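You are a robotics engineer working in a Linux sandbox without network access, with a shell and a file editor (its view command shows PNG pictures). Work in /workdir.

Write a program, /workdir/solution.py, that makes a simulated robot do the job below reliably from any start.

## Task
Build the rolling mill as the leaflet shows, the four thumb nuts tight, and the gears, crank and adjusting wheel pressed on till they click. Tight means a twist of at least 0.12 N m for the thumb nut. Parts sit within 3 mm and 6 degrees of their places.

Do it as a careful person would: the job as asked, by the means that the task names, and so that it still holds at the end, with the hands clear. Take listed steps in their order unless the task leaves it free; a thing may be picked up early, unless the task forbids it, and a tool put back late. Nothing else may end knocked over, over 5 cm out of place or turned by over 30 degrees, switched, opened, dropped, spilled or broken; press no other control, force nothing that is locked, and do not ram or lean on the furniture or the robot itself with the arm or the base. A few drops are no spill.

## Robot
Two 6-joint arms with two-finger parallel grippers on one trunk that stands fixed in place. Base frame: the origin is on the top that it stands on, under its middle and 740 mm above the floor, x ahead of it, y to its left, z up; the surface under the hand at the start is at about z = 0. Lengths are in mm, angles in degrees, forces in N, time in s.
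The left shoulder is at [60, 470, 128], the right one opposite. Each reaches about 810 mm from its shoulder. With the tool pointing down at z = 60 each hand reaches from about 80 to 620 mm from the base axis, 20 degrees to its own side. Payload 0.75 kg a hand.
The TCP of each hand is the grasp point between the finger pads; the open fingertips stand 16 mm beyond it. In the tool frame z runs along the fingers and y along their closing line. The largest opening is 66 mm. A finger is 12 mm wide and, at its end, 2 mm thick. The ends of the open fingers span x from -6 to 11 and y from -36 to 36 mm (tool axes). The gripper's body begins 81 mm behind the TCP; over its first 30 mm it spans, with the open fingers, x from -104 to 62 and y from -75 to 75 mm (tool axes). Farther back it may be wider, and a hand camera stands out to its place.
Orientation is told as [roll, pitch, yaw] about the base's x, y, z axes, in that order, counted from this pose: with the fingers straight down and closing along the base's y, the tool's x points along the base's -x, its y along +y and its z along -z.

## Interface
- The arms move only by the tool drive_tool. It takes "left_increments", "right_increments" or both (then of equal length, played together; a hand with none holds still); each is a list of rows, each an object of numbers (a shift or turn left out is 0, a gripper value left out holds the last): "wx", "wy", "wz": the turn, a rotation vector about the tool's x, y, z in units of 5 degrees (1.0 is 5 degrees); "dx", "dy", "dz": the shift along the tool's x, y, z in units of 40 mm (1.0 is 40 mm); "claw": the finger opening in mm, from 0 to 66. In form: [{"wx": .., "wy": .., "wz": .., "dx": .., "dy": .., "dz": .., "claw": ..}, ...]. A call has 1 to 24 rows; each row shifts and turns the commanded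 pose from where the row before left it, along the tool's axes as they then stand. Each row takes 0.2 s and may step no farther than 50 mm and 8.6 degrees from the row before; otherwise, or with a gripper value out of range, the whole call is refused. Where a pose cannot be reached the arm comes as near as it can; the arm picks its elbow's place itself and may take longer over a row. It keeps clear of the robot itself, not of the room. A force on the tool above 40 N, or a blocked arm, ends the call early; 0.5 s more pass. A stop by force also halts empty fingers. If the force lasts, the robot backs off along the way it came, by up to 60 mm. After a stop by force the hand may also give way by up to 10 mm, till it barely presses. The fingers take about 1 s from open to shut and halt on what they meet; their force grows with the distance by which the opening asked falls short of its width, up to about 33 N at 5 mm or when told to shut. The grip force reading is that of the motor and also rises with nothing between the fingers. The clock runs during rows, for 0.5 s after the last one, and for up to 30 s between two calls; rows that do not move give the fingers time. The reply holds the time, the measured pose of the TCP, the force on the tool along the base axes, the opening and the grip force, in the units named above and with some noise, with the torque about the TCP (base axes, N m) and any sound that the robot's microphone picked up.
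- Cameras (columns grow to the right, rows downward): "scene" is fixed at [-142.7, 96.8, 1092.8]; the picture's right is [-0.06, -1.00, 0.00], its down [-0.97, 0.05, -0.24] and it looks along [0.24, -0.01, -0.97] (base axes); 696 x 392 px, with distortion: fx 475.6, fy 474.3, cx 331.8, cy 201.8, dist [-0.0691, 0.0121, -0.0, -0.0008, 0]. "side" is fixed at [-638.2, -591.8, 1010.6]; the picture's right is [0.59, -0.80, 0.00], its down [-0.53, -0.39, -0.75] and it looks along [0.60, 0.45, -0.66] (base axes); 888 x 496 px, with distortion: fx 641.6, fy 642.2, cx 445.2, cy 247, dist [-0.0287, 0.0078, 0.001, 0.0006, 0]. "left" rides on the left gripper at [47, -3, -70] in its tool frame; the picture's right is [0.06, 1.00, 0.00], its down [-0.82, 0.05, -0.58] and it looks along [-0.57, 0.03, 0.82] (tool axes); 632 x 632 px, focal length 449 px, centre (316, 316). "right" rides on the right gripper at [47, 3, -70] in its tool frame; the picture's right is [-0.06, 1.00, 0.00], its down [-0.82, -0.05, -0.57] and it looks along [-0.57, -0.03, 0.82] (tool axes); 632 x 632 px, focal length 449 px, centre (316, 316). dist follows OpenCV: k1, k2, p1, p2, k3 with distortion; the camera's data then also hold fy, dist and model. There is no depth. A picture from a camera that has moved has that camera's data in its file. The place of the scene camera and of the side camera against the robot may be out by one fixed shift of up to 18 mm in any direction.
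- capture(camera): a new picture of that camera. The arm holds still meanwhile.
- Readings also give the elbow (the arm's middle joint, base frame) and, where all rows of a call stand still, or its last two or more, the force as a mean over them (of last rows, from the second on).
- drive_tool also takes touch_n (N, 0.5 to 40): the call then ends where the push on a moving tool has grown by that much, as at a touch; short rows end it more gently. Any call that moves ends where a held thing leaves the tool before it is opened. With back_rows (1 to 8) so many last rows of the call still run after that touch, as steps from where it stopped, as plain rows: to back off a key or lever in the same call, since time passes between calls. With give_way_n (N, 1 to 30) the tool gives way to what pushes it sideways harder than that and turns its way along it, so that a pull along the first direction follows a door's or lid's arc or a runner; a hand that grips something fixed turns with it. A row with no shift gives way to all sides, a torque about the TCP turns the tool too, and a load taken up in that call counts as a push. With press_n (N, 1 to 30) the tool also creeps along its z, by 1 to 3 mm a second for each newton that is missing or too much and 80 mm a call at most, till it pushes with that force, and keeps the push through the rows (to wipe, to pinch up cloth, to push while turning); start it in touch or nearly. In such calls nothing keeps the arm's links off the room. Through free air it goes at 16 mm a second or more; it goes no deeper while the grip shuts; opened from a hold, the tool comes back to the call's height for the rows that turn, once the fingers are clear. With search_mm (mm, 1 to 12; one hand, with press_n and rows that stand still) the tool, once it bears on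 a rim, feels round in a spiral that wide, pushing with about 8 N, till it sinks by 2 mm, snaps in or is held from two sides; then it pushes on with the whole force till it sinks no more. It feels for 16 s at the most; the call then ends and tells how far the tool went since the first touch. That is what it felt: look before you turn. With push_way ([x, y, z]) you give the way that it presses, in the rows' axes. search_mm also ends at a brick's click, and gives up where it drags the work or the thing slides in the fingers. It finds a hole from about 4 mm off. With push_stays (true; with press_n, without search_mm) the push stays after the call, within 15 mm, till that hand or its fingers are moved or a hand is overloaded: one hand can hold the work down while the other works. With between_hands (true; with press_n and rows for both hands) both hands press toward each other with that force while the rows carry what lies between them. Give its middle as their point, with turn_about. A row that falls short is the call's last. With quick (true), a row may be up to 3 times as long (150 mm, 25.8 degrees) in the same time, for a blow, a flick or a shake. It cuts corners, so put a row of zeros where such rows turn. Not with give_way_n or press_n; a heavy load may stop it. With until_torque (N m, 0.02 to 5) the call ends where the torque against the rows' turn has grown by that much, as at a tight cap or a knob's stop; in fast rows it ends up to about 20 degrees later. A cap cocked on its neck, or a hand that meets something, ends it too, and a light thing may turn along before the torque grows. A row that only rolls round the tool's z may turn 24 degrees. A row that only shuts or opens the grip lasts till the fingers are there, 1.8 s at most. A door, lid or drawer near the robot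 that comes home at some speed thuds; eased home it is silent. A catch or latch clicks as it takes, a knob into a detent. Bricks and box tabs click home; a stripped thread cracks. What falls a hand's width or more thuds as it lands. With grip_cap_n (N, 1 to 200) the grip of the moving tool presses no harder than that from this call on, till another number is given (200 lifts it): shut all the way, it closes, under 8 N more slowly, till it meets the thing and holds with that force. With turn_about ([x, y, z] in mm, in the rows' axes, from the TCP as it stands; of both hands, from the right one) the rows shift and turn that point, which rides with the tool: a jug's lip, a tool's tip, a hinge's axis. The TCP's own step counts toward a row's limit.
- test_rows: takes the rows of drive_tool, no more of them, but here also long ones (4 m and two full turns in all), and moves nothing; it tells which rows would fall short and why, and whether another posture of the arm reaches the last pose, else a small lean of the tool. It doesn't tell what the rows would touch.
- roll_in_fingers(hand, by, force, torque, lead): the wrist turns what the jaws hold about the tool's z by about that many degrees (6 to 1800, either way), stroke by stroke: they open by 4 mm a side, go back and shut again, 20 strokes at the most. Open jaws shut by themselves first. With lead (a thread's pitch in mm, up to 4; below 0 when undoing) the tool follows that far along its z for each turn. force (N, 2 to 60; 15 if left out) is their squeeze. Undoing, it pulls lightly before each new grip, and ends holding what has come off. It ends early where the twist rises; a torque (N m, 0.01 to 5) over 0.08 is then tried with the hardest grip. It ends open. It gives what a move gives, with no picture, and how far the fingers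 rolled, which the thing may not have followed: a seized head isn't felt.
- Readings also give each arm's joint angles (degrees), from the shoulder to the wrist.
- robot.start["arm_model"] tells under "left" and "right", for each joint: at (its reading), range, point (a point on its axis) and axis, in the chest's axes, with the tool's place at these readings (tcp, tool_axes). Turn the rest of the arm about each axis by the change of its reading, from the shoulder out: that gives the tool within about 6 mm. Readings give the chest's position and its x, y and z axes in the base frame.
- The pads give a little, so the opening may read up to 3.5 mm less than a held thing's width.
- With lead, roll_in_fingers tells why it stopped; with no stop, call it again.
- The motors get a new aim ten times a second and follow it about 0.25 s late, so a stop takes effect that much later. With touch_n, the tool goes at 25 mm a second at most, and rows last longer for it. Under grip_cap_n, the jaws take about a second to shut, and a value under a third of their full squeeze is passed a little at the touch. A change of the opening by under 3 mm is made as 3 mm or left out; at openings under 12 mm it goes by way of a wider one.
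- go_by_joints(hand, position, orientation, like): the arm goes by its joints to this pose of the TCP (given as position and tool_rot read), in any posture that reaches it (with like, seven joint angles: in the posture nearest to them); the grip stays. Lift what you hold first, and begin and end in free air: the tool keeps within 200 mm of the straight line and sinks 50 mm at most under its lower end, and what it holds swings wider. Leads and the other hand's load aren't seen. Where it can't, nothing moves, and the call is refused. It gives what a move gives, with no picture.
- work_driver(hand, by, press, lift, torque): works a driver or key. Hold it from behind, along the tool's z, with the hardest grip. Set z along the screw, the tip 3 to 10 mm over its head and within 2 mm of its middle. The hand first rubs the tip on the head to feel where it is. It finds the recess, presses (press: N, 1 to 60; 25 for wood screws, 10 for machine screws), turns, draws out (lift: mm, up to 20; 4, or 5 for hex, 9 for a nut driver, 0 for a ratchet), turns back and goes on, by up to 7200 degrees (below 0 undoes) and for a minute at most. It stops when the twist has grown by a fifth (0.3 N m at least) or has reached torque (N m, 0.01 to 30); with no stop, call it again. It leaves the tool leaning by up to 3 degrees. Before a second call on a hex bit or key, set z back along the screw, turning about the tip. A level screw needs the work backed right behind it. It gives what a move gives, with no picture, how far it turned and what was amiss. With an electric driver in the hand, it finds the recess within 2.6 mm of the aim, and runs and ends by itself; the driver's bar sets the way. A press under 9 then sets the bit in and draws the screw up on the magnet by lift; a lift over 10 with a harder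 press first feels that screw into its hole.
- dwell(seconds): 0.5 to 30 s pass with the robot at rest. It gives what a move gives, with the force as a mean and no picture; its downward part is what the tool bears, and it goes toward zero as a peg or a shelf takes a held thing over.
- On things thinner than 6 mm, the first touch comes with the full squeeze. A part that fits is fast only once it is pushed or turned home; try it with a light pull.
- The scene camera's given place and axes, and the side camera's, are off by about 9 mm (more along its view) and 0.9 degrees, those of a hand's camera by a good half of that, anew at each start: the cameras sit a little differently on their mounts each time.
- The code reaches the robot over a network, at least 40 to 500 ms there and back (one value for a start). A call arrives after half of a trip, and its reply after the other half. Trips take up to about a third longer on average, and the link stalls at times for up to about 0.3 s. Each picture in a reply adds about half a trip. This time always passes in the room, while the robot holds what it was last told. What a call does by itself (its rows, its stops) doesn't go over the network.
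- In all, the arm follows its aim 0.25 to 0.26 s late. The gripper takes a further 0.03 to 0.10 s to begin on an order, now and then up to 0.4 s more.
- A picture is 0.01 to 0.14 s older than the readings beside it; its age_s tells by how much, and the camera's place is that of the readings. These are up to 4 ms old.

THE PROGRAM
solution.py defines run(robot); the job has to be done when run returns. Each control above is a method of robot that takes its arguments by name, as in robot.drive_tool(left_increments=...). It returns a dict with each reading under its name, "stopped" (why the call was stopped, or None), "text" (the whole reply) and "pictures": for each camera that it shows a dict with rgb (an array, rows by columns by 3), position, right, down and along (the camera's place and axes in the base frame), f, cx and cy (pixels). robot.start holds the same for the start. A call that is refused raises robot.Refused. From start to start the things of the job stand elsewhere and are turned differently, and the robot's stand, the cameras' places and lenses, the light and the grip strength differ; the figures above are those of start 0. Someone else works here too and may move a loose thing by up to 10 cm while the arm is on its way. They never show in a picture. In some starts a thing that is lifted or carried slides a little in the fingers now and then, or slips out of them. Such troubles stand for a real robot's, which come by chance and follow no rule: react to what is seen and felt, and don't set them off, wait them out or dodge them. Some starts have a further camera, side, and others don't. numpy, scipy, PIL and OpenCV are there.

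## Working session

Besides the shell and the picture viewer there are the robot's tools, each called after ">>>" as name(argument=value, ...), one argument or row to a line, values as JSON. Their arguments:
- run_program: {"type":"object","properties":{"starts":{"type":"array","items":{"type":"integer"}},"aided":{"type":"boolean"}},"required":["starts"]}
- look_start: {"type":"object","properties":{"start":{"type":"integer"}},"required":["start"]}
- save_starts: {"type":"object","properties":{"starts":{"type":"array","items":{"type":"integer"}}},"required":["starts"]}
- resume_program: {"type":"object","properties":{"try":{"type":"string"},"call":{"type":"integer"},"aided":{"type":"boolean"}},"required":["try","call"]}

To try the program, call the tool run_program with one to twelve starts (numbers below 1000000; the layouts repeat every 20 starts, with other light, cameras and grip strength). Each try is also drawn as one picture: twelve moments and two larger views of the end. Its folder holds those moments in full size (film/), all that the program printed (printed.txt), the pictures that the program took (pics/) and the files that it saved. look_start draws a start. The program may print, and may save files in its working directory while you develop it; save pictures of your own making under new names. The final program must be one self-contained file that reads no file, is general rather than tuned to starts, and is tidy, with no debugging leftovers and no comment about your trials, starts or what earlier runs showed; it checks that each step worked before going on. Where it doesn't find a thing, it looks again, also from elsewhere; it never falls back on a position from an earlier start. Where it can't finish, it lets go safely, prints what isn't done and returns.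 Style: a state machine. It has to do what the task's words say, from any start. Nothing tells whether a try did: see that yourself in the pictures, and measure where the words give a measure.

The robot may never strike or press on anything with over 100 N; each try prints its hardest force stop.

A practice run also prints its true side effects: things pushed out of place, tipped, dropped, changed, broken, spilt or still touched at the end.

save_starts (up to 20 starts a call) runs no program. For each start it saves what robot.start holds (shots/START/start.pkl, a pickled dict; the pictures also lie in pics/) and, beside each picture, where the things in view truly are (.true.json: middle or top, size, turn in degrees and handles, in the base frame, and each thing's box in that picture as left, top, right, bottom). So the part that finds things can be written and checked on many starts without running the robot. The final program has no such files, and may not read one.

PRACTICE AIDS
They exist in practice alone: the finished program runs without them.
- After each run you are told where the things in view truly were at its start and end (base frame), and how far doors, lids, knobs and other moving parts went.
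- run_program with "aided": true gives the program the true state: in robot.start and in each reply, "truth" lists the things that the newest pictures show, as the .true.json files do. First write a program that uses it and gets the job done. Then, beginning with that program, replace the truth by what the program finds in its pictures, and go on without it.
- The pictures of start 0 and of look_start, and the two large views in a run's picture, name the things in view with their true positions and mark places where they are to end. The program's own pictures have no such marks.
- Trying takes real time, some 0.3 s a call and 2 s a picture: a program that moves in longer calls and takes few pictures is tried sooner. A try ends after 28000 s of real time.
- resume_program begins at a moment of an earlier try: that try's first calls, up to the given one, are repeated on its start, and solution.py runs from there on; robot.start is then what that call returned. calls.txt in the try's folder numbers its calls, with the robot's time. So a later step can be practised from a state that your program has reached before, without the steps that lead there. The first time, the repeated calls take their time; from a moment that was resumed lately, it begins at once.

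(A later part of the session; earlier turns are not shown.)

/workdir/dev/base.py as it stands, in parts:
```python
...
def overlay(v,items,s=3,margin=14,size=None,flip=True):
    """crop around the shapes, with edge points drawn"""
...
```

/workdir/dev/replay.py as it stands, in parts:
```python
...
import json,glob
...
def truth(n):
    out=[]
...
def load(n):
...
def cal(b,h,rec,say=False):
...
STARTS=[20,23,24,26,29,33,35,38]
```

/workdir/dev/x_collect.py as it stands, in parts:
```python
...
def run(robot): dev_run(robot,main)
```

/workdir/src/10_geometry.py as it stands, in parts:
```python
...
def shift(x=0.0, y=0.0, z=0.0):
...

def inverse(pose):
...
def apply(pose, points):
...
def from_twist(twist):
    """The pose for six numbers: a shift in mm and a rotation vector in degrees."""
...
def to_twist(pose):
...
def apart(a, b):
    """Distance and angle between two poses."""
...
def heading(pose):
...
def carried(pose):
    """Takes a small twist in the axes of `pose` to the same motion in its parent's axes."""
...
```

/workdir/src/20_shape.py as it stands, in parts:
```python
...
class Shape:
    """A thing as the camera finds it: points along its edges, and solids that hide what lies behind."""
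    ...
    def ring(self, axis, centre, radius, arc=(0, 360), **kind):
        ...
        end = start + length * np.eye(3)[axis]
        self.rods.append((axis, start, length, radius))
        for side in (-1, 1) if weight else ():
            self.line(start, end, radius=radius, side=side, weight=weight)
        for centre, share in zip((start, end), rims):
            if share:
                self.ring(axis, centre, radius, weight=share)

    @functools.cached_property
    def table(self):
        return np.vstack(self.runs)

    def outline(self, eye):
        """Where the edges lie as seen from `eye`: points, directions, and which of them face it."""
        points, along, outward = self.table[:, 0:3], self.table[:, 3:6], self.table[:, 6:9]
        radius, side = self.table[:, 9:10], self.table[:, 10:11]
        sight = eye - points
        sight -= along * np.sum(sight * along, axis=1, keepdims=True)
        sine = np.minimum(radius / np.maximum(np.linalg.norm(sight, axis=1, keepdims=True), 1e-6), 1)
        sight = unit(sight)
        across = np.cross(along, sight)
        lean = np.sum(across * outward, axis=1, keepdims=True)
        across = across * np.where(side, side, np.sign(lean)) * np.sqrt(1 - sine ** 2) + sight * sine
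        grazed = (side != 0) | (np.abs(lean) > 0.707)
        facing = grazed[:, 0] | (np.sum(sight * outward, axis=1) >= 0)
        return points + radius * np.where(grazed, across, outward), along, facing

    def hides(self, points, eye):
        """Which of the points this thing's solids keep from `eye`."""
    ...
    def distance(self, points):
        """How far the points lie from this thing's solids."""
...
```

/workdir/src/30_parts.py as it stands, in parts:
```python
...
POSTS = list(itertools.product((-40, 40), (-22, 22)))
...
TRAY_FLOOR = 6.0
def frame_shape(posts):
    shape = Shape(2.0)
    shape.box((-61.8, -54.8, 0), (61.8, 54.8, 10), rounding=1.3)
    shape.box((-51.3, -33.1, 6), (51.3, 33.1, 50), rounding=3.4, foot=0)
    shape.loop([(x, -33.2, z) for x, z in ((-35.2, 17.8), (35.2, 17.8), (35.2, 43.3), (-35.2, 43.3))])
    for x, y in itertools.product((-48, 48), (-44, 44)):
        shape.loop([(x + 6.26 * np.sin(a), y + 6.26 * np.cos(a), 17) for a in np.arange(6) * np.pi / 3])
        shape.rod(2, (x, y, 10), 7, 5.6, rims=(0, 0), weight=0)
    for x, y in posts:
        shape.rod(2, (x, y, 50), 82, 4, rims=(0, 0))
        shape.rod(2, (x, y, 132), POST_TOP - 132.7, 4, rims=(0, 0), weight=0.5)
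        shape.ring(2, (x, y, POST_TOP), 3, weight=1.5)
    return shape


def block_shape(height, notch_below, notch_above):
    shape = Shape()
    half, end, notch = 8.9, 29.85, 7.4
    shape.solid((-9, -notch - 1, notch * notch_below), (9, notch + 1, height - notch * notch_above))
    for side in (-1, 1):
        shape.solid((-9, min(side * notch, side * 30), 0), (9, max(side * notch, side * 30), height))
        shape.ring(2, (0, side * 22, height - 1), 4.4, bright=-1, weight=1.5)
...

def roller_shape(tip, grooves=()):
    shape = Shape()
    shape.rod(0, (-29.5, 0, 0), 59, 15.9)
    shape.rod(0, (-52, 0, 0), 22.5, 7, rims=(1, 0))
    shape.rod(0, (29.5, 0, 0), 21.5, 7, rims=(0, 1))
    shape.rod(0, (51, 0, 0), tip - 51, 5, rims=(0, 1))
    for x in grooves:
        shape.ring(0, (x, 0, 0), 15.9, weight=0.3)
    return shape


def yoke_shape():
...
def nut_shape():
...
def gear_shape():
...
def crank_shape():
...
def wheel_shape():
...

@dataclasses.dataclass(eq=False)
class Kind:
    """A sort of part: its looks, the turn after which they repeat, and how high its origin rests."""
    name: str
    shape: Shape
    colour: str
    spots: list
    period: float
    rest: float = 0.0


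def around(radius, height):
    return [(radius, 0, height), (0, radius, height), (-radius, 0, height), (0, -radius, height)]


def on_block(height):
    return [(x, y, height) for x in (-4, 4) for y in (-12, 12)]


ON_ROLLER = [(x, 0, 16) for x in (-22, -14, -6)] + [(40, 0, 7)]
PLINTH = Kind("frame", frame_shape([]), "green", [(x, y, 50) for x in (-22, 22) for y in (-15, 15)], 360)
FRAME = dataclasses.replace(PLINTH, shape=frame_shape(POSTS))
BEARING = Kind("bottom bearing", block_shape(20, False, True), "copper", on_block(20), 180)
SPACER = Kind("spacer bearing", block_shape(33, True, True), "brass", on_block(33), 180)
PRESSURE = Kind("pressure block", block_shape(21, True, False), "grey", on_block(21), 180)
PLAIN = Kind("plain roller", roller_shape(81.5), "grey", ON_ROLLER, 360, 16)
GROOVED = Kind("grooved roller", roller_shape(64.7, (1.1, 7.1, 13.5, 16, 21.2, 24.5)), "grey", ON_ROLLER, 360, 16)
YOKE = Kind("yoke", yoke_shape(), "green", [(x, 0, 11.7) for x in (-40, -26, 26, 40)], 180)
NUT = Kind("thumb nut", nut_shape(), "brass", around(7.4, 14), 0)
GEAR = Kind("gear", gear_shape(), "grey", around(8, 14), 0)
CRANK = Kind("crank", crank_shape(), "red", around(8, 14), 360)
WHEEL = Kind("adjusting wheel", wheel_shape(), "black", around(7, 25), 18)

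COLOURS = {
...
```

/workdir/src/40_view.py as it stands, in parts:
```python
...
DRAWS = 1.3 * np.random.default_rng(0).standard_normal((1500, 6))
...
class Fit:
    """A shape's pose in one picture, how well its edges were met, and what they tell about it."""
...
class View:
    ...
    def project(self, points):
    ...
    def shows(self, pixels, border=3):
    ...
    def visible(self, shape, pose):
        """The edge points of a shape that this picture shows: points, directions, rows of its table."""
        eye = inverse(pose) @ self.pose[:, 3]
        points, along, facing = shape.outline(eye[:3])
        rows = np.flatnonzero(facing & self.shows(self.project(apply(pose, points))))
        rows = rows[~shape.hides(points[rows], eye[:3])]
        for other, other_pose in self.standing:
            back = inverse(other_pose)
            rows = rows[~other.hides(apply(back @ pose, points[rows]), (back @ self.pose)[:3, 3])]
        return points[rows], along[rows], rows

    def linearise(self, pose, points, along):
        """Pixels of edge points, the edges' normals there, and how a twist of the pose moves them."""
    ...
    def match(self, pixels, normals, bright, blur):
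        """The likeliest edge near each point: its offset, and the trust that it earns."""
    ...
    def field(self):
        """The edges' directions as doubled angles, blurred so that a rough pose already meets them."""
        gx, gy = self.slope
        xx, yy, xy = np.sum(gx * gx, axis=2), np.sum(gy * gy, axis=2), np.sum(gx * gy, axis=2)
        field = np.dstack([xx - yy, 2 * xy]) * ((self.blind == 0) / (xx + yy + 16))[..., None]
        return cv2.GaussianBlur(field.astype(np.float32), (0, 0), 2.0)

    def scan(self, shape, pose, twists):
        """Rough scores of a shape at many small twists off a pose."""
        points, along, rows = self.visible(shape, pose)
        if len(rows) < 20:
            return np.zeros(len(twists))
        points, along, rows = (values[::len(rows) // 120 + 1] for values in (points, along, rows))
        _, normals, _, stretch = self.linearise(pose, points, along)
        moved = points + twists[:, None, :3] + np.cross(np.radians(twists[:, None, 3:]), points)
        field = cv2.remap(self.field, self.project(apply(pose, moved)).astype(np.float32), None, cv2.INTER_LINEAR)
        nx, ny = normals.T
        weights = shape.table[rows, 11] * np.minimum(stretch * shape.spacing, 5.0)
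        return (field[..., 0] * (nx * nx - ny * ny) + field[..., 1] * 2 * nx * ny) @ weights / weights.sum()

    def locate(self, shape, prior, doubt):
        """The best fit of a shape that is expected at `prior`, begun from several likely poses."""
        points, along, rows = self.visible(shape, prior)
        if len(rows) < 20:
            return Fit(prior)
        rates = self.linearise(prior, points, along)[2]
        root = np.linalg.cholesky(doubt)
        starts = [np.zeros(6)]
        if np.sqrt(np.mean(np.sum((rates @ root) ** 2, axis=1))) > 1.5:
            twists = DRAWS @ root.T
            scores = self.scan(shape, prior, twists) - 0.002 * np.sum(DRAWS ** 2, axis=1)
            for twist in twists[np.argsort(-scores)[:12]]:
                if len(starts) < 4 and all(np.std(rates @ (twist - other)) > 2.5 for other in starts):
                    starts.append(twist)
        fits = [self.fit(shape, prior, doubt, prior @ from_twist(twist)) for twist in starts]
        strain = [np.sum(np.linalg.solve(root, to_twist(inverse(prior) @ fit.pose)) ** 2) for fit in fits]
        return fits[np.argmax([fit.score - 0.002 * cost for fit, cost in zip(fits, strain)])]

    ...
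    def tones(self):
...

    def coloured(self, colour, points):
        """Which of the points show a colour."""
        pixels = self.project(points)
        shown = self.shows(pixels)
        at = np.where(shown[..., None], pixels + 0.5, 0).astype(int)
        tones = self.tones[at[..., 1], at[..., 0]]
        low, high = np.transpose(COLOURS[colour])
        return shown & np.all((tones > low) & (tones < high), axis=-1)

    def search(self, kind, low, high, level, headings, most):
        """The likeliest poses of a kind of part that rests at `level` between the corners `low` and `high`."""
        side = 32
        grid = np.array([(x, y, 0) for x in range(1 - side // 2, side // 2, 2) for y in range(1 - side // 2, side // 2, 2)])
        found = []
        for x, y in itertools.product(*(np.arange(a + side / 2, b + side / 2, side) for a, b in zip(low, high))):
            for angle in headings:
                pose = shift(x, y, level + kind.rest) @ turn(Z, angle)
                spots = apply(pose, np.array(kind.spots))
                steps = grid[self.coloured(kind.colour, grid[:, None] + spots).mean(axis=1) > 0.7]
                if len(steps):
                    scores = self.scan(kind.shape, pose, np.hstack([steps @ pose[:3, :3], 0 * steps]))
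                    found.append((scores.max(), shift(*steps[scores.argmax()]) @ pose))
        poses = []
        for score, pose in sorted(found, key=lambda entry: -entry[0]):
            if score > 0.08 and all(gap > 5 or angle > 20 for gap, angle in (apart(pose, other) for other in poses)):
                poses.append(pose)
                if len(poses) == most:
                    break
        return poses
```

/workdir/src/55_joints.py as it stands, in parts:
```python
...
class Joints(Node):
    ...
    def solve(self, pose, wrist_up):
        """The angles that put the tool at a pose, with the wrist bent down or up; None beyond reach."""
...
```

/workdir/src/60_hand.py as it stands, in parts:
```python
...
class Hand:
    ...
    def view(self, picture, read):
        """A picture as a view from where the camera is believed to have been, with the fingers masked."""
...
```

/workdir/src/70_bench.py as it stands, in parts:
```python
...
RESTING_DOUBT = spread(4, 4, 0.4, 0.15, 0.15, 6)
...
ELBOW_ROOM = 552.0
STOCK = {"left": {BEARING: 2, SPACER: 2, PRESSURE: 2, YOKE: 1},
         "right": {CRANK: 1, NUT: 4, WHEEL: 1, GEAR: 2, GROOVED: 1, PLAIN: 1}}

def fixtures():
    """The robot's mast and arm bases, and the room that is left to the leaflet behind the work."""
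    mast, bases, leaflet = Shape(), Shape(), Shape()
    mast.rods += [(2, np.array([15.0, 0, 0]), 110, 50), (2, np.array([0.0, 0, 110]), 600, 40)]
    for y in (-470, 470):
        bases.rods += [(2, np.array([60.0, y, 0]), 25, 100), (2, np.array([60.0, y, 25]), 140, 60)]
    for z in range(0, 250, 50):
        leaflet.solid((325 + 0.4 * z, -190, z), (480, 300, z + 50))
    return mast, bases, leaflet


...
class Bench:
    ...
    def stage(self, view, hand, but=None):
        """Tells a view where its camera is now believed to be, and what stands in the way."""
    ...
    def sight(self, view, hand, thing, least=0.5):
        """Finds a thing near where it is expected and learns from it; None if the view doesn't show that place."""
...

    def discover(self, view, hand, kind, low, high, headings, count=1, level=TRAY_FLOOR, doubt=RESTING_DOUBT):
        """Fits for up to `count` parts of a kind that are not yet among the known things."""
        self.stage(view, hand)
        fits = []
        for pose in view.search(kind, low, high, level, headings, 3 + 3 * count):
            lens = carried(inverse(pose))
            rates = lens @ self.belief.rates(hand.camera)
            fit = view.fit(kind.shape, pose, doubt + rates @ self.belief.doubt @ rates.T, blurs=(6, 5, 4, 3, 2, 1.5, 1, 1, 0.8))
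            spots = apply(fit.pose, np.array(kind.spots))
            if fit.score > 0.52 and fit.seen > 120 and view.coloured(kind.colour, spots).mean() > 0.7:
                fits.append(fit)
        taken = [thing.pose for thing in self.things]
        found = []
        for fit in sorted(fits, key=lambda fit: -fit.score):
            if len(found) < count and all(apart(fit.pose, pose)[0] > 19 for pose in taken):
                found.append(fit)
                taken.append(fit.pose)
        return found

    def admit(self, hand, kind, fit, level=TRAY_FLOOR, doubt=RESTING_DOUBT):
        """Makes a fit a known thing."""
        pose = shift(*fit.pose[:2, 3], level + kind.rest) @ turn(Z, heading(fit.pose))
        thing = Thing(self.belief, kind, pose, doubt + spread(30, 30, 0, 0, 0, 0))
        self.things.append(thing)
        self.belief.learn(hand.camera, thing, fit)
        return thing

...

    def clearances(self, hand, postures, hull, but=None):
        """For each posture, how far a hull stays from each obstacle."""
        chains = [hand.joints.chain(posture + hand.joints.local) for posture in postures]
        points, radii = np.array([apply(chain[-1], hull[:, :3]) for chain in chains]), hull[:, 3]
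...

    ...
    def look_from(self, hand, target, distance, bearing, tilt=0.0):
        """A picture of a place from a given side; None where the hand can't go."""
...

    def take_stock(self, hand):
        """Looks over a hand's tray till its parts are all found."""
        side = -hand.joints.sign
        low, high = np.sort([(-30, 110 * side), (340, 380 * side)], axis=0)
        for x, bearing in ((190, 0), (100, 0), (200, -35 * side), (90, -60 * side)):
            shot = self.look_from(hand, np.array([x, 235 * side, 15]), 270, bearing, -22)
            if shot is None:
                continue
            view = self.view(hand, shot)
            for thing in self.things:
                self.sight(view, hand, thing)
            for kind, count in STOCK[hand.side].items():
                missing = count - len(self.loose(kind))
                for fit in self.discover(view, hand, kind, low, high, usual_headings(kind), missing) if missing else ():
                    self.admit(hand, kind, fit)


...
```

```bash
cd /workdir && cat > /tmp/t1.py <<'E'
exec(open('/workdir/dev/replay.py').read())
out=[]
for n in STARTS[int(sys.argv[1])::2]:
    b,rec=load(n)
    for side in ('right','left'):
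        h=b.hands[side]; cal(b,h,rec)
    for side in ('right','left'):
      h=b.hands[side]
      for sd,ph,p,r,w in [x for x in rec if x[0]==side and x[1]=='tray']:
        v=b.view(h,(p,r)); b.stage(v,h); row=[]
        for k,T in truth(n):
            if k is FRAME: continue
            rates=carried(inverse(T))@b.belief.rates(h.camera); d=RESTING_DOUBT+rates@b.belief.doubt@rates.T
            f=v.locate(k.shape,T,d)
            if f.seen<120 or f.score<.5: continue
            P=k.shape.table[:,:3]; P=P[::len(P)//60]; c=P.mean(0); P=np.vstack([c+.8*(P-c),c+.4*(P-c)]); P=P[k.shape.distance(P)<0]
            px=v.project(apply(f.pose,P)); ok=v.shows(px)
            if ok.mean()<.5: continue
            at=(px[ok]+.5).astype(int); t=v.tones[at[:,1],at[:,0]]
            out.append((k.name,n,np.median(t,0),t.mean(0),ok.sum()))
pickle.dump(out,open('/tmp/c%s.pkl'%sys.argv[1],'wb'))
E
python3 /tmp/t1.py 0 & python3 /tmp/t1.py 1; wait; python3 - <<'E'
import pickle,numpy as np
np.set_printoptions(precision=2,suppress=True,linewidth=200)
o=pickle.load(open('/tmp/c0.pkl','rb'))+pickle.load(open('/tmp/c1.pkl','rb'))
for k in sorted({x[0] for x in o}):
    for j in (3,):
        a=np.array([x[j] for x in o if x[0]==k]); print('%-16s'%k,len(a),*[np.percentile(a[:,i],[0,5,50,95,100]) for i in range(3)], np.percentile(a[:,0]/a[:,1],[0,100]),np.median([x[4] for x in o if x[0]==k]))
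E
```

```text
bottom bearing   50 [0.14 0.15 0.22 0.46 0.53] [0.12 0.13 0.27 0.49 0.54] [0.63 0.65 1.39 1.71 1.84] [0.69 1.33] 102.0
gear             62 [-0.06 -0.04  0.01  0.09  0.09] [-0.1  -0.09 -0.01  0.03  0.03] [0.36 0.7  1.32 1.66 1.72] [-52.26  41.33] 130.0
grooved roller   23 [-0.04 -0.04  0.01  0.1   0.11] [-0.05 -0.04  0.03  0.05  0.06] [0.7  0.73 1.05 1.47 1.56] [-0.26  2.84] 122.0
plain roller     26 [-0.04 -0.03  0.01  0.09  0.1 ] [-0.05 -0.04 -0.01  0.06  0.06] [1.06 1.08 1.47 1.83 1.89] [-0.25  1.92] 132.0
pressure block   57 [-0.08 -0.06 -0.02  0.07  0.08] [-0.13 -0.09 -0.03  0.04  0.04] [0.54 0.69 1.11 1.35 1.41] [-3.71  9.55] 114.0
spacer bearing   52 [0.04 0.04 0.11 0.23 0.32] [0.22 0.23 0.42 0.9  0.96] [0.76 0.88 1.64 2.03 2.17] [0.16 0.35] 109.0
thumb nut        63 [0.06 0.09 0.15 0.25 0.27] [0.25 0.25 0.43 0.61 0.65] [0.92 0.95 1.15 1.35 1.41] [0.17 0.59] 152.0
yoke             26 [-0.42 -0.36 -0.23 -0.12 -0.1 ] [0.1  0.1  0.18 0.28 0.3 ] [0.57 0.62 0.79 1.1  1.19] [-2.53 -0.44] 116.0
```

```bash
cd /workdir && python3 - <<'E'
p='src/30_parts.py'; s=open(p).read()
i=s.index('@dataclasses.dataclass(eq=False)\nclass Kind')
s=s[:i]+'''@dataclasses.dataclass(eq=False)
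class Kind:
    """A sort of part: its looks, the turn after which they repeat, and how high its origin rests."""
    name: str
    shape: Shape
    colour: str
    period: float
    rest: float = 0.0


PLINTH = Kind("frame", frame_shape([]), "green", 360)
FRAME = Kind("frame", frame_shape(POSTS), "green", 360)
BEARING = Kind("bottom bearing", block_shape(20, False, True), "copper", 180)
SPACER = Kind("spacer bearing", block_shape(33, True, True), "brass", 180)
PRESSURE = Kind("pressure block", block_shape(21, True, False), "grey", 180)
PLAIN = Kind("plain roller", roller_shape(81.5), "grey", 360, 16)
GROOVED = Kind("grooved roller", roller_shape(64.7, (1.1, 7.1, 13.5, 16, 21.2, 24.5)), "grey", 360, 16)
YOKE = Kind("yoke", yoke_shape(), "green", 180)
NUT = Kind("thumb nut", nut_shape(), "brass", 0)
GEAR = Kind("gear", gear_shape(), "grey", 0)
CRANK = Kind("crank", crank_shape(), "red", 360)
WHEEL = Kind("adjusting wheel", wheel_shape(), "black", 18)

COLOURS = {
    # bounds on the hue, the saturation, and the brightness against the picture's median
    "green": ((95, 180), (0.09, 9), (0, 9)),
    "red": ((-35, 35), (0.12, 9), (0, 9)),
    "copper": ((20, 62), (0.12, 9), (0, 9)),
    "brass": ((54, 100), (0.15, 9), (0, 9)),
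    "grey": ((-181, 181), (0, 0.2), (0.3, 9)),
    "black": ((-181, 181), (0, 0.3), (0, 1.2)),
}
'''
open(p,'w').write(s)

p='src/20_shape.py'; s=open(p).read()
s=s.replace('''    def outline(self, eye):''','''    @functools.cached_property
    def core(self):
        """A few points spread through the thing's body."""
        edges = self.table[::len(self.table) // 60, :3]
        points = np.vstack([edges.mean(axis=0) + share * (edges - edges.mean(axis=0)) for share in (0.8, 0.45)])
        points = points[self.distance(points) < 0]
        return points[::len(points) // 20]

    def outline(self, eye):''')
open(p,'w').write(s)

p='src/40_view.py'; s=open(p).read()
i=s.index('    def coloured(self'); j=s.index('    def search(self')
s=s[:i]+'''    def coloured(self, colour, points):
        """Whether a set of points, or each of several sets, shows a colour on average."""
        pixels = self.project(points)
        shown = self.shows(pixels)[..., None]
        at = np.where(shown, pixels + 0.5, 0).astype(int)
        tone = np.sum(self.tones[at[..., 1], at[..., 0]] * shown, axis=-2) / (shown.sum(axis=-2) + 1e-9)
        red, yellow, brightness = np.moveaxis(tone, -1, 0)
        values = np.stack([np.degrees(np.arctan2(yellow, red)), np.hypot(red, yellow), brightness], axis=-1)
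        low, high = np.transpose(COLOURS[colour])
        return (shown.mean(axis=(-2, -1)) > 0.6) & np.all((values >= low) & (values < high), axis=-1)

'''+s[j:]
s=s.replace('''                spots = apply(pose, np.array(kind.spots))
                steps = grid[self.coloured(kind.colour, grid[:, None] + spots).mean(axis=1) > 0.7]
''','''                steps = grid[self.coloured(kind.colour, grid[:, None] + apply(pose, kind.shape.core))]
''')
s=s.replace('''            for angle in headings:
                pose = shift(x, y, level + kind.rest)''','''            if not self.shows(self.project(grid + [x, y, level])).any():
                continue
            for angle in headings:
                pose = shift(x, y, level + kind.rest)''')
open(p,'w').write(s)

p='src/70_bench.py'; s=open(p).read()
i=s.index('    def discover(self'); j=s.index('    def admit(self')
s=s[:i]+'''    def discover(self, view, hand, kinds, levels, headings):
        """Admits the parts that a view shows and that are still missing, each as the kind that fits it best."""
        self.stage(view, hand)
        found = []
        for kind, level in itertools.product(kinds, levels):
            angles = headings if kind.period >= 180 else range(0, int(kind.period) + 1, 6)
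            for pose in view.search(kind, *WORK_AREA, level, angles, 3 + 3 * STOCK[kind]):
                rates = carried(inverse(pose)) @ self.belief.rates(hand.camera)
                doubt = RESTING_DOUBT + rates @ self.belief.doubt @ rates.T
                fit = view.fit(kind.shape, pose, doubt, blurs=(6, 5, 4, 3, 2, 1.5, 1, 1, 0.8))
                if fit.score > 0.52 and fit.seen > 120 and view.coloured(kind.colour, apply(fit.pose, kind.shape.core)):
                    found.append((kind, fit, level))
        taken = [(thing.kind.shape, thing.pose) for thing in self.things]
        for kind, fit, level in sorted(found, key=lambda entry: -entry[1].score * entry[1].seen ** 0.1):
            core = apply(fit.pose, kind.shape.core)
            if all(shape.distance(apply(inverse(pose), core)).min() > 0 for shape, pose in taken):
                taken.append((kind.shape, fit.pose))
                if self.missing(kind):
                    self.admit(hand, kind, fit, level)

'''+s[j:]
s=s.replace('''    def clearances(self''','''    def missing(self, kind):
        return STOCK[kind] - sum(thing.kind is kind for thing in self.things)

    def clearances(self''')
i=s.index('STOCK = {'); j=s.index('def fixtures')
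s=s[:i]+'''WORK_AREA = (-60, -440), (400, 440)
STOCK = {BEARING: 2, SPACER: 2, PRESSURE: 2, YOKE: 1, CRANK: 1, NUT: 4, WHEEL: 1, GEAR: 2, GROOVED: 1, PLAIN: 1}
TRAYS = {"left": (BEARING, SPACER, PRESSURE, YOKE), "right": (CRANK, NUT, WHEEL, GEAR, GROOVED, PLAIN)}
USUAL_HEADINGS = range(-114, -65, 6)


'''+s[j:]
i=s.index('    def take_stock')
s=s[:i]+'''    def take_stock(self, hand):
        """Looks over a hand's tray till its parts are all found."""
        side = -hand.joints.sign
        for x, bearing in ((100, 0), (190, 0), (200, -35 * side), (90, -60 * side)):
            shot = self.look_from(hand, np.array([x, 235 * side, 15]), 270, bearing, -22)
            if shot is None:
                continue
            view = self.view(hand, shot)
            for thing in self.things:
                self.sight(view, hand, thing)
            self.discover(view, hand, TRAYS[hand.side], [TRAY_FLOOR], USUAL_HEADINGS)
            if not any(map(self.missing, TRAYS[hand.side])):
                break
'''
open(p,'w').write(s)
E
cat > /tmp/t1.py <<'E'
exec(open('/workdir/dev/replay.py').read())
for n in STARTS[int(sys.argv[1])::2]:
    b,rec=load(n); print(n,end=' ')
    for side in ('right','left'):
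      h=b.hands[side]; cal(b,h,rec,True)
      R=[x for x in rec if x[0]==side and x[1]=='tray']; R[0],R[1]=R[1],R[0]
      for i,(sd,ph,p,r,w) in enumerate(R):
        v=b.view(h,(p,r)); t=time.time()
        for th in b.things: b.sight(v,h,th)
        b.discover(v,h,TRAYS[side],[TRAY_FLOOR],USUAL_HEADINGS)
        print('[%d %.1fs]'%(sum(map(b.missing,TRAYS[side])),time.time()-t),end=' ')
        if not any(map(b.missing,TRAYS[side])): break
    tr=truth(n); e=[]
    for th in b.things:
        c=[np.linalg.norm((T-th.pose)[:3,3]) for k,T in tr if k is th.kind]
        if c and min(c)>4.5: print('\n   BAD',th.kind.name,th.pose[:3,3],'%.0f'%heading(th.pose),'%.1f'%min(c),end='')
    print()
E
(python3 /tmp/t1.py 0 > /tmp/o0 2>&1 & python3 /tmp/t1.py 1 > /tmp/o1 2>&1; wait; cat /tmp/o0 /tmp/o1)
```

```text
20 Fss [1 24.5s] [0 28.4s] Fsss [0 23.1s] 
24 Fsssss [1 28.8s] [0 27.6s] Fssss [0 19.8s] 
   BAD frame [139.74  19.3   -0.3 ] -71 9.2
   BAD gear [ 149.65 -149.36    6.  ] -0 6.1
   BAD thumb nut [  33.89 -149.61    6.07] 0 6.1
   BAD grooved roller [ 283.71 -208.54   21.97] -88 5.7
   BAD spacer bearing [104.66 226.88   6.  ] -89 11.9
   BAD yoke [270.83 231.07   5.99] -89 12.8
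   BAD spacer bearing [189.87 229.04   6.06] -89 12.2
   BAD pressure block [191.19 177.05   6.05] -88 11.6
   BAD pressure block [106.19 175.     6.07] -89 11.4
   BAD bottom bearing [188.93 281.33   6.07] -89 13.2
   BAD bottom bearing [103.71 279.2    6.03] -89 12.8
29 Fsss [1 19.6s] [0 21.5s] Fsssss [0 20.0s] 
   BAD frame [182.04  48.13  -0.29] -114 6.1
   BAD gear [ 134.84 -232.5     6.16] 0 5.2
   BAD gear [ 144.88 -167.62    6.17] -0 5.4
   BAD thumb nut [  31.22 -146.05    6.09] 0 4.9
   BAD thumb nut [  15.44 -248.21    6.21] -0 4.7
   BAD thumb nut [  22.87 -196.76    6.25] 0 5.2
   BAD plain roller [ 200.78 -240.48   21.73] -99 5.6
   BAD grooved roller [ 265.   -250.48   21.9 ] -99 6.1
   BAD spacer bearing [ 53.69 244.2    5.82] -90 5.4
   BAD spacer bearing [138.51 244.47   6.02] -90 5.5
   BAD yoke [219.75 244.4    6.15] -90 5.3
   BAD bottom bearing [ 53.91 295.76   5.99] -90 5.2
   BAD pressure block [139.18 191.86   6.08] -90 4.8
   BAD pressure block [ 54.09 191.62   6.15] -90 4.9
   BAD bottom bearing [139.03 296.06   6.12] -90 5.0
35 Fsss [0 18.2s] Fssss [0 20.6s] 
23 Fssss [0 21.9s] Fsssss [0 23.1s] 
26 Fssssss [1 26.2s] [1 26.7s] [1 28.1s] [1 26.1s] Fssssss [0 19.2s] 
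   BAD bottom bearing [ 64.68 292.29   5.93] -102 5.6
   BAD bottom bearing [147.84 274.56   6.07] -102 5.2
33 Fssssss [0 21.5s] Fssssss [0 18.9s] 
38 Fsss [1 19.1s] [0 18.2s] Fssssss [0 18.6s] 
   BAD frame [200.28  34.15  -0.53] -116 5.2
   BAD gear [ 122.22 -227.45    6.09] -0 7.6
   BAD thumb nut [   9.97 -317.17    6.02] -0 8.1
   BAD thumb nut [   4.24 -162.      6.07] 0 6.1
   BAD thumb nut [   5.96 -213.86    6.13] -1 6.3
   BAD gear [ 119.75 -161.59    6.05] -0 7.2
   BAD thumb nut [   7.77 -265.45    6.19] -1 7.4
   BAD grooved roller [ 253.56 -220.42   22.28] -88 8.6
   BAD plain roller [ 188.97 -222.79   21.72] -88 8.2
   BAD yoke [223.48 234.29   6.03] -95 5.9
   BAD bottom bearing [147.66 292.94   6.21] -95 4.9
```

```bash
cd /workdir && cat > /tmp/t2.py <<'E'
exec(open('/workdir/dev/replay.py').read())
import cProfile,pstats
n=26; b,rec=load(n); side='right'
h=b.hands[side]; cal(b,h,rec,True)
R=[x for x in rec if x[0]==side and x[1]=='tray']; sd,ph,p,r,w=R[1]
v=b.view(h,(p,r))
cProfile.run('b.discover(v,h,TRAYS[side],[TRAY_FLOOR],USUAL_HEADINGS)','/tmp/prof'); pstats.Stats('/tmp/prof').sort_stats('cumtime').print_stats(12)
print([k.name for k in STOCK if b.missing(k)], [(t.kind.name,t.pose[:2,3]) for t in b.things])
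cv2.imwrite('/tmp/m.png',overlay(v,[(t.kind.shape,t.pose) for t in b.things[1:]],size=700)[...,::-1])
E
python3 /tmp/t2.py | grep -v '^$' | cut -c1-600
```

```text
Fssssss Sun Dec 27 13:06:27 2026    /tmp/prof
         3357840 function calls (3342032 primitive calls) in 18.705 seconds
   Ordered by: cumulative time
   List reduced from 235 to 12 due to restriction <12>
   ncalls  tottime  percall  cumtime  percall filename:lineno(function)
        1    0.000    0.000   18.874   18.874 {built-in method builtins.exec}
        1    0.000    0.000   18.874   18.874 <string>:1(<module>)
        1    0.003    0.003   18.874   18.874 /workdir/src/70_bench.py:58(discover)
        6    0.527    0.088   17.061    2.843 /workdir/src/40_view.py:168(search)
     3159    1.373    0.000   11.154    0.004 /workdir/src/40_view.py:120(scan)
     3369    0.198    0.000    5.149    0.002 /workdir/src/40_view.py:44(visible)
     5362    1.454    0.000    4.852    0.001 /workdir/src/40_view.py:157(coloured)
     6738    2.129    0.000    3.384    0.001 /workdir/src/20_shape.py:95(hides)
    14408    0.026    0.000    3.151    0.000 /workdir/src/40_view.py:36(project)
   303636    2.557    0.000    2.557    0.000 {method 'reduce' of 'numpy.ufunc' objects}
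    33290    2.152    0.000    2.152    0.000 /workdir/src/10_geometry.py:30(apply)
    21478    1.740    0.000    1.740    0.000 /workdir/src/40_view.py:32(pixels)
['bottom bearing', 'spacer bearing', 'pressure block', 'yoke', 'grooved roller'] [('frame', array([176.59,  -4.11])), ('gear', array([ 155.64, -237.37])), ('gear', array([ 158.9 , -172.07])), ('thumb nut', array([  35.43, -316.05])), ('thumb nut', array([  38.22, -264.81])), ('thumb nut', array([  44.19, -161.4 ])), ('thumb nut', array([  40.9 , -212.78])), ('crank', array([  96.5 , -181.87])), ('adjusting wheel', array([ 146.69, -308.44])), ('plain roller', array([ 220.08, -239.06]))]
```

View /tmp/m.png

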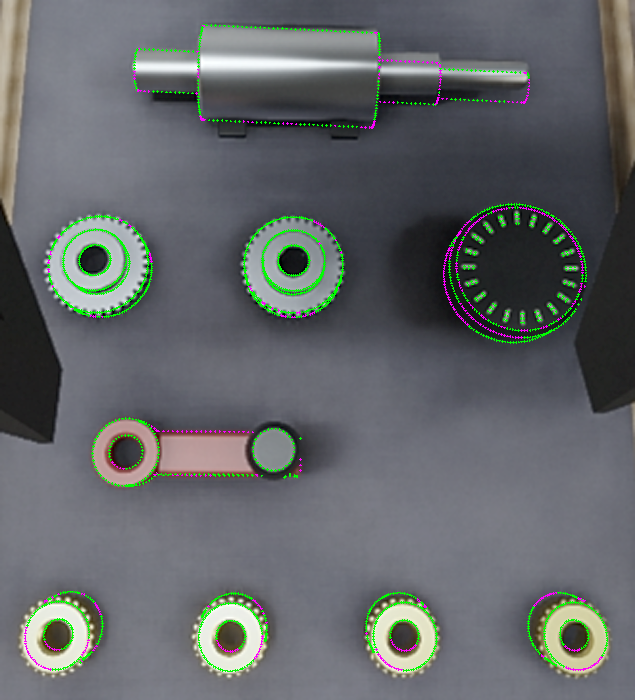

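```bash
cd /workdir && cat > /tmp/t2.py <<'E'
exec(open('/workdir/dev/replay.py').read())
ims=[]
for n in (26,24,38,20):
  b,rec=load(n); side='right'
  h=b.hands[side]; cal(b,h,rec)
  R=[x for x in rec if x[0]==side and x[1]=='tray']; sd,ph,p,r,w=R[0]
  v=b.view(h,(p,r)); b.stage(v,h); it=[]
  for k,T in truth(n):
    if k not in (PLAIN,GROOVED): continue
    rates=carried(inverse(T))@b.belief.rates(h.camera); d=RESTING_DOUBT+rates@b.belief.doubt@rates.T
    f=v.locate(k.shape,T,d); it.append((k.shape,f.pose))
    P=v.search(k,T[:2,3]-60,T[:2,3]+60,6,USUAL_HEADINGS,6)
    print(n,k.name,'%.2f'%f.score,v.coloured('grey',apply(f.pose,k.shape.core)),['%.0f/%.0f:%.2f'%(*apart(q,f.pose),v.fit(k.shape,q,d,blurs=(6,5,4,3,2,1.5,1,1,.8)).score) for q in P])
  ims.append(cv2.resize(overlay(v,it,size=700),(640,520)))
cv2.imwrite('/tmp/m.png',np.vstack([np.hstack(ims[:2]),np.hstack(ims[2:])])[...,::-1])
E
python3 /tmp/t2.py | cut -c1-300
```

```text
26 plain roller 0.50 True ['1/5:0.45', '65/1:0.54', '20/5:0.29', '29/17:0.18', '24/1:0.26', '26/5:0.17']
26 grooved roller 0.57 True ['3/3:0.48', '35/3:0.20', '61/9:0.26', '50/9:0.21', '43/9:0.20', '42/15:0.15']
24 plain roller 0.63 True ['2/2:0.63', '12/2:0.24', '64/4:0.61', '16/10:0.24', '68/2:0.44', '88/2:0.40']
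24 grooved roller 0.67 True ['6/2:0.45', '0/2:0.66', '81/2:0.26', '58/8:0.28', '34/2:0.20', '55/2:0.36']
38 plain roller 0.56 True ['67/1:0.59', '3/1:0.56', '3/5:0.56', '95/1:0.41', '13/7:0.29', '71/1:0.35']
38 grooved roller 0.61 True ['1/2:0.61', '11/4:0.32', '53/4:0.29', '37/2:0.14', '59/2:0.32', '21/8:0.28']
20 plain roller 0.62 True ['64/0:0.62', '1/6:0.62', '12/6:0.25', '69/6:0.39', '25/6:0.18', '61/6:0.26']
20 grooved roller 0.65 True ['0/0:0.65', '6/0:0.44', '52/0:0.21', '74/6:0.23', '56/6:0.14', '57/12:0.26']
```

View /tmp/m.png

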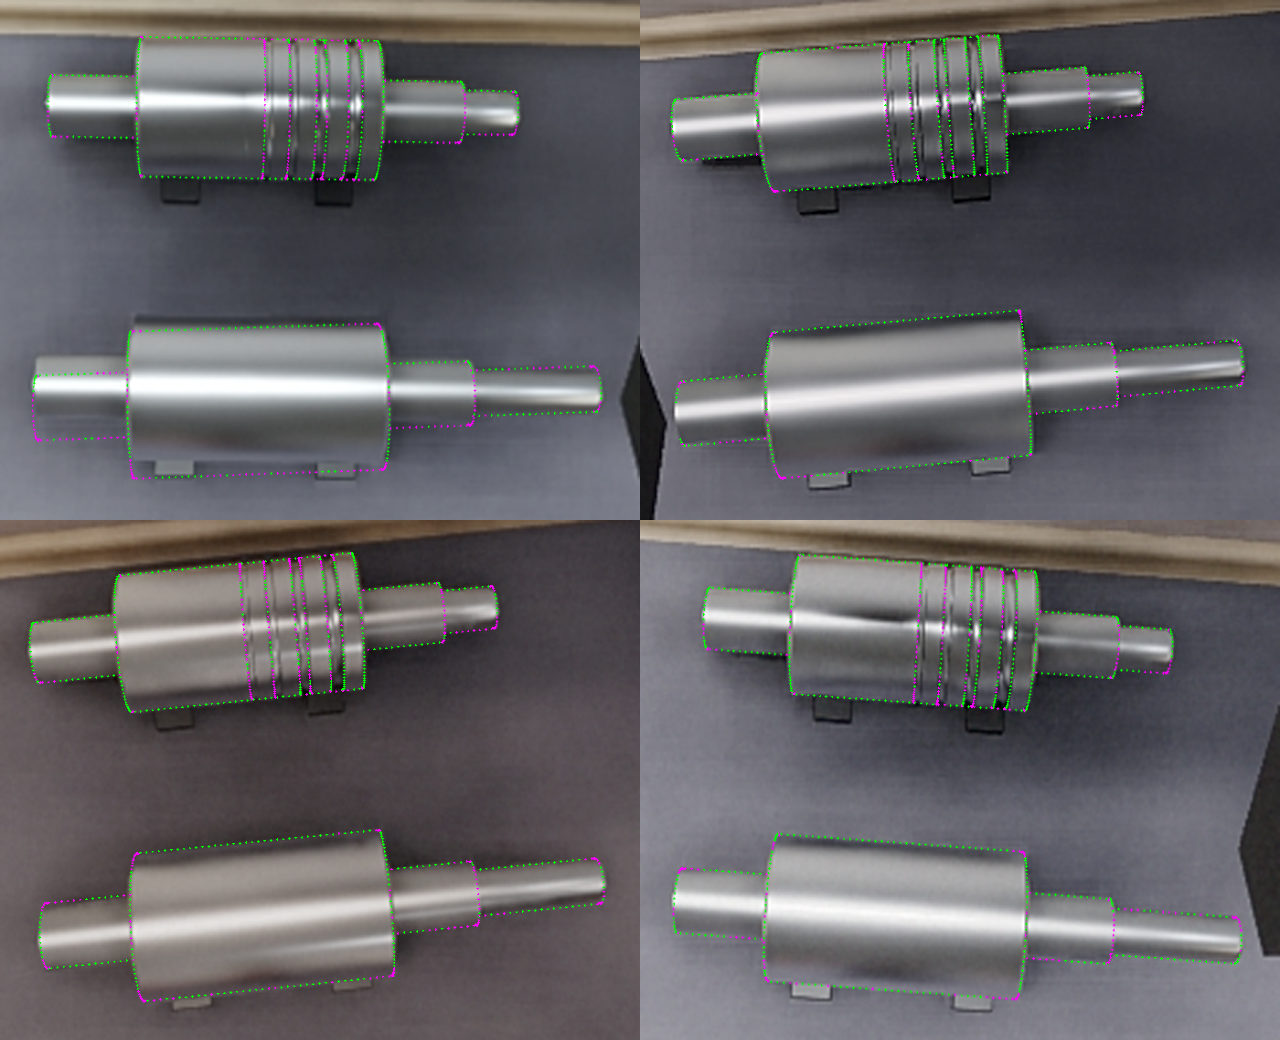

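```bash
cd /workdir && cat > /tmp/t3.py <<'E'
exec(open('/workdir/dev/replay.py').read())
import copy
def field2(self):
    gx, gy = self.slope
    xx, yy, xy = np.sum(gx * gx, axis=2), np.sum(gy * gy, axis=2), np.sum(gx * gy, axis=2)
    height=np.sqrt(xx+yy); crisp=np.maximum(height-0.8*cv2.GaussianBlur(height,(0,0),2.5),0)**2
    field = np.dstack([xx - yy, 2 * xy]) * ((self.blind == 0)*crisp/(crisp+2) / (xx + yy + 1))[..., None]
    return cv2.GaussianBlur(field.astype(np.float32), (0, 0), 1.6)
def locate2(self, shape, prior, doubt, N=8, blurs=(2.5,2,1.5,1,1,.8)):
    points, along, rows = self.visible(shape, prior)
    if len(rows) < 20: return Fit(prior)
    rates = self.linearise(prior, points, along)[2]
    root = np.linalg.cholesky(doubt)
    starts = []
    twists = DRAWS @ root.T
    scores = self.scan(shape, prior, twists) - 0.001 * np.sum(DRAWS ** 2, axis=1)
    for twist in twists[np.argsort(-scores)[:40]]:
        if len(starts) < N and all(np.std(rates @ (twist - other)) > 1.8 for other in starts): starts.append(twist)
    fits = [self.fit(shape, prior, doubt)]+[self.fit(shape, prior, doubt, prior @ from_twist(twist),blurs) for twist in starts]
    strain = [np.sum(np.linalg.solve(root, to_twist(inverse(prior) @ fit.pose)) ** 2) for fit in fits]
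    return fits[np.argmax([fit.score - 0.002 * cost for fit, cost in zip(fits, strain)])]
G=Shape(); [G.ring(0,(x,0,0),15.9,(15,165)) for x in (1.1, 7.1, 13.5, 16, 21.2, 24.5)]
out=[]; rng=np.random.default_rng(1)
for n in STARTS[int(sys.argv[1])::2]:
  b,rec=load(n)
  for side in ('right','left'):
    h=b.hands[side]; cal(b,h,rec)
    for sd,ph,p,r,w in [x for x in rec if x[0]==side and x[1]=='tray'][:3]:
      v=b.view(h,(p,r)); b.stage(v,h); v2=copy.copy(v); v2.field=field2(v)
      for k,T in truth(n):
        if k.name not in [x.name for x in TRAYS[side]]: continue
        rates=carried(inverse(T))@b.belief.rates(h.camera); d=RESTING_DOUBT+rates@b.belief.doubt@rates.T
        F=[v.locate(k.shape,T,d),v2.locate(k.shape,T,d),locate2(v,k.shape,T,d),locate2(v2,k.shape,T,d),locate2(v2,k.shape,T,d,4)]
        if min(f.seen for f in F)<150: continue
        f=max(F,key=lambda f:f.score); g=0
        if k in (PLAIN,GROOVED):
            P,A,rows=v.visible(G,f.pose)
            if len(P)>20: px,nn,_,_=v.linearise(f.pose,P,A); g=v.match(px,nn,G.table[rows,13],1.5)[1].mean()
        out.append((k.name,[f.score for f in F],g))
pickle.dump(out,open('/tmp/c%s.pkl'%sys.argv[1],'wb'))
E
python3 /tmp/t3.py 0 & python3 /tmp/t3.py 1; wait; python3 - <<'E'
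import pickle,numpy as np
np.set_printoptions(precision=2,suppress=True,linewidth=200)
o=pickle.load(open('/tmp/c0.pkl','rb'))+pickle.load(open('/tmp/c1.pkl','rb'))
for k in sorted({x[0] for x in o}):
    a=np.array([x[1] for x in o if x[0]==k]); m=a.max(1,keepdims=True)
    print('%-16s'%k,len(a),'miss',(a<m-.025).sum(0),'best',np.percentile(m,[0,10,50]), np.sort([x[2] for x in o if x[0]==k]) if 'roll' in k else '')
E
```

```text
bottom bearing   42 miss [0 0 0 0 0] best [0.64 0.7  0.73] 
gear             47 miss [0 0 0 0 0] best [0.68 0.69 0.73] 
grooved roller   24 miss [1 1 1 0 1] best [0.57 0.6  0.64] [0.33 0.34 0.36 0.4  0.42 0.43 0.44 0.45 0.49 0.5  0.5  0.51 0.52 0.53 0.53 0.54 0.54 0.55 0.56 0.64 0.65 0.68 0.7  0.7 ]
plain roller     24 miss [2 3 1 0 3] best [0.5  0.54 0.6 ] [0.   0.   0.   0.   0.   0.   0.   0.   0.   0.01 0.01 0.01 0.01 0.01 0.01 0.01 0.01 0.01 0.02 0.02 0.02 0.02 0.02 0.03]
pressure block   44 miss [4 5 1 1 3] best [0.56 0.65 0.75] 
spacer bearing   44 miss [1 1 0 0 1] best [0.67 0.76 0.82] 
thumb nut        36 miss [0 0 0 0 0] best [0.7  0.74 0.77] 
yoke             24 miss [0 0 0 0 0] best [0.68 0.71 0.76] 
```

```bash
cd /workdir && python3 - <<'E'
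p='src/40_view.py'; s=open(p).read()
i=s.index('        """The edges\' directions as doubled'); j=s.index('    def scan(self')
s=s[:i]+'''        """The crisp edges' directions as doubled angles, blurred so that a rough pose already meets them."""
        gx, gy = self.slope
        xx, yy, xy = np.sum(gx * gx, axis=2), np.sum(gy * gy, axis=2), np.sum(gx * gy, axis=2)
        height = np.sqrt(xx + yy)
        crisp = np.maximum(height - 0.8 * cv2.GaussianBlur(height, (0, 0), 2.5), 0) ** 2 * (self.blind == 0)
        field = np.dstack([xx - yy, 2 * xy]) * (crisp / (crisp + 2) / (xx + yy + 1))[..., None]
        return cv2.GaussianBlur(field.astype(np.float32), (0, 0), 1.6)

'''+s[j:]
i=s.index('        starts = [np.zeros(6)]'); j=s.index('        strain = [')
s=s[:i]+'''        twists, starts = DRAWS @ root.T, []
        scores = self.scan(shape, prior, twists) - 0.001 * np.sum(DRAWS ** 2, axis=1)
        for twist in twists[np.argsort(-scores)[:40]]:
            if len(starts) < 8 and all(np.std(rates @ (twist - other)) > 1.8 for other in starts):
                starts.append(twist)
        fits = [self.fit(shape, prior, doubt)]
        fits += [self.fit(shape, prior, doubt, prior @ from_twist(twist), (2.5, 2, 1.5, 1, 1, 0.8)) for twist in starts]
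'''+s[j:]
s=s.replace('''    @functools.cached_property
    def tones(self):''','''    def marked(self, shape, pose):
        """Whether the picture has a shape's edges at a pose."""
        points, along, rows = self.visible(shape, pose)
        if len(rows) < 20:
            return False
        pixels, normals, _, _ = self.linearise(pose, points, along)
        return self.match(pixels, normals, shape.table[rows, 13], 1.5)[1].mean() > 0.15

    def bears_out(self, kind, fit):
        """Whether a fit is good enough, and of the right colour and markings, to be a part of this kind."""
        return (fit.score > kind.least and self.coloured(kind.colour, apply(fit.pose, kind.shape.core))
                and (kind not in (PLAIN, GROOVED) or self.marked(GROOVES, fit.pose) == (kind is GROOVED)))

    @functools.cached_property
    def tones(self):''')
s=s.replace("side = 32\n","side = 44\n").replace("if score > 0.08 and all(gap > 5 or angle > 20","if score > 0.05 and all(gap > 8 or angle > 20")
open(p,'w').write(s)

p='src/30_parts.py'; s=open(p).read()
s=s.replace('''def roller_shape(tip, grooves=()):''','''def roller_shape(tip):''')
s=s.replace('''    for x in grooves:
        shape.ring(0, (x, 0, 0), 15.9, weight=0.3)
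    return shape
''','''    return shape


def groove_shape():
    shape = Shape()
    for x in (1.1, 7.1, 13.5, 16, 21.2, 24.5):
        shape.ring(0, (x, 0, 0), 15.9, (15, 165))
    return shape
''')
s=s.replace('''    rest: float = 0.0


PLINTH''','''    rest: float = 0.0
    least: float = 0.55


GROOVES = groove_shape()
PLINTH''')
s=s.replace('"grey", 360, 16)\nGROOVED = Kind("grooved roller", roller_shape(64.7, (1.1, 7.1, 13.5, 16, 21.2, 24.5)), "grey", 360, 16)','"grey", 360, rest=16, least=0.45)\nGROOVED = Kind("grooved roller", roller_shape(64.7), "grey", 360, rest=16, least=0.45)')
s=s.replace('"black", 18)','"black", 18, least=0.5)')
s=s.replace('its looks, the turn after which they repeat, and how high its origin rests.','its looks, the turn after which they repeat, how high its origin rests, the score it needs.')
open(p,'w').write(s)

p='src/70_bench.py'; s=open(p).read()
s=s.replace("for kind, level in itertools.product(kinds, levels):","for kind, level in itertools.product(filter(self.missing, kinds), levels):")
s=s.replace('''                fit = view.fit(kind.shape, pose, doubt, blurs=(6, 5, 4, 3, 2, 1.5, 1, 1, 0.8))
                if fit.score > 0.52 and fit.seen > 120 and view.coloured(kind.colour, apply(fit.pose, kind.shape.core)):''','''                fit = view.locate(kind.shape, pose, doubt)
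                if fit.seen > 120 and view.bears_out(kind, fit):''')
s=s.replace("3 + 3 * STOCK[kind]","3 + 2 * STOCK[kind]")
open(p,'w').write(s)
E
sed -i 's/min(c)>4.5/min(c)>14/' /tmp/t1.py; (python3 /tmp/t1.py 0 > /tmp/o0 2>&1 & python3 /tmp/t1.py 1 > /tmp/o1 2>&1; wait; cat /tmp/o0 /tmp/o1)
```

```text
20 Fss [0 21.6s] Fsss [0 19.5s] 
   BAD pressure block [153.62 143.19   6.03] -93 49.8
24 Fsssss [0 24.1s] Fssss [0 20.5s] 
29 Fsss [0 22.5s] Fsssss [0 22.6s] 
35 Fsss [0 19.7s] Fssss [0 21.0s] 
23 Fssss [0 20.3s] Fsssss [0 21.5s] 
26 Fssssss [0 24.8s] Fssssss [0 22.3s] 
33 Fssssss [0 23.5s] Fssssss [0 20.2s] 
38 Fsss [0 19.6s] Fssssss [0 19.5s] 
```

```bash
cd /workdir && python3 - <<'E'
p='src/40_view.py'; s=open(p).read()
i=s.index('    def marked(self'); j=s.index('    @functools.cached_property\n    def tones')
s=s[:i]+'''    def marked(self, shape, pose):
        """Whether the picture has a shape's holes and ticks, or its edges if it has none of those."""
        points, along, rows = self.visible(shape, pose)
        bright = shape.table[rows, 13]
        telling = (bright != 0) | ~shape.table[:, 13].any()
        if telling.sum() < 10:
            return False
        pixels, normals, _, _ = self.linearise(pose, points[telling], along[telling])
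        return self.match(pixels, normals, bright[telling], 1.5)[1].mean() > 0.2

    def bears_out(self, kind, fit):
        """Whether a fit is good enough, and of the right colour and markings, to be a part of this kind."""
        if kind in (PLAIN, GROOVED) and self.marked(GROOVES, fit.pose) != (kind is GROOVED):
            return False
        return (fit.score > kind.least and self.marked(kind.shape, fit.pose)
                and self.coloured(kind.colour, apply(fit.pose, kind.shape.core)))

'''+s[j:]
open(p,'w').write(s)
E
(python3 /tmp/t1.py 0 > /tmp/o0 2>&1 & python3 /tmp/t1.py 1 > /tmp/o1 2>&1; wait; cat /tmp/o0 /tmp/o1)
```

```text
20 Fss [0 22.3s] Fsss [7 21.1s] [7 18.9s] [7 19.2s] [7 17.5s] 
24 Fsssss [0 18.9s] Fssss [7 18.7s] [7 15.2s] [7 19.8s] [7 18.0s] 
29 Fsss [0 20.5s] Fsssss [7 19.3s] [7 18.3s] [7 18.6s] [7 19.6s] 
35 Fsss [0 21.0s] Fssss [7 22.3s] [7 19.3s] [7 20.0s] [7 16.2s] 
23 Fssss [0 21.4s] Fsssss [7 21.0s] [7 18.5s] [7 19.3s] [7 16.8s] 
26 Fssssss [0 20.3s] Fssssss [7 19.4s] [7 18.7s] [7 19.3s] [7 20.4s] 
33 Fssssss [0 22.1s] Fssssss [7 17.8s] [7 16.6s] [7 17.7s] [7 18.0s] 
38 Fsss [0 21.2s] Fssssss [7 20.1s] [7 18.6s] [7 18.6s] [7 17.1s] 
```

```bash
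cd /workdir && python3 - <<'E'
p='src/40_view.py'; s=open(p).read()
s=s.replace('''        rows = rows[~shape.hides(points[rows], eye[:3])]
''','''        mouths = points + np.abs(shape.table[:, 13:14]) * Z
        rows = rows[~shape.hides(mouths[rows], eye[:3])]
''').replace("apply(back @ pose, points[rows])","apply(back @ pose, mouths[rows])")
open(p,'w').write(s)
E
(python3 /tmp/t1.py 0 > /tmp/o0 2>&1 & python3 /tmp/t1.py 1 > /tmp/o1 2>&1; wait; cat /tmp/o0 /tmp/o1)
```

```text
20 Fss [0 20.2s] Fsss [0 21.8s] 
24 Fsssss [0 23.4s] Fssss [0 21.8s] 
29 Fsss [0 22.3s] Fsssss [0 21.2s] 
35 Fsss [0 21.0s] Fssss [0 23.6s] 
23 Fssss [0 19.3s] Fsssss [0 20.9s] 
26 Fssssss [0 24.3s] Fssssss [0 24.0s] 
33 Fssssss [0 23.1s] Fssssss [0 22.2s] 
38 Fsss [0 22.2s] Fssssss [0 21.6s] 
```

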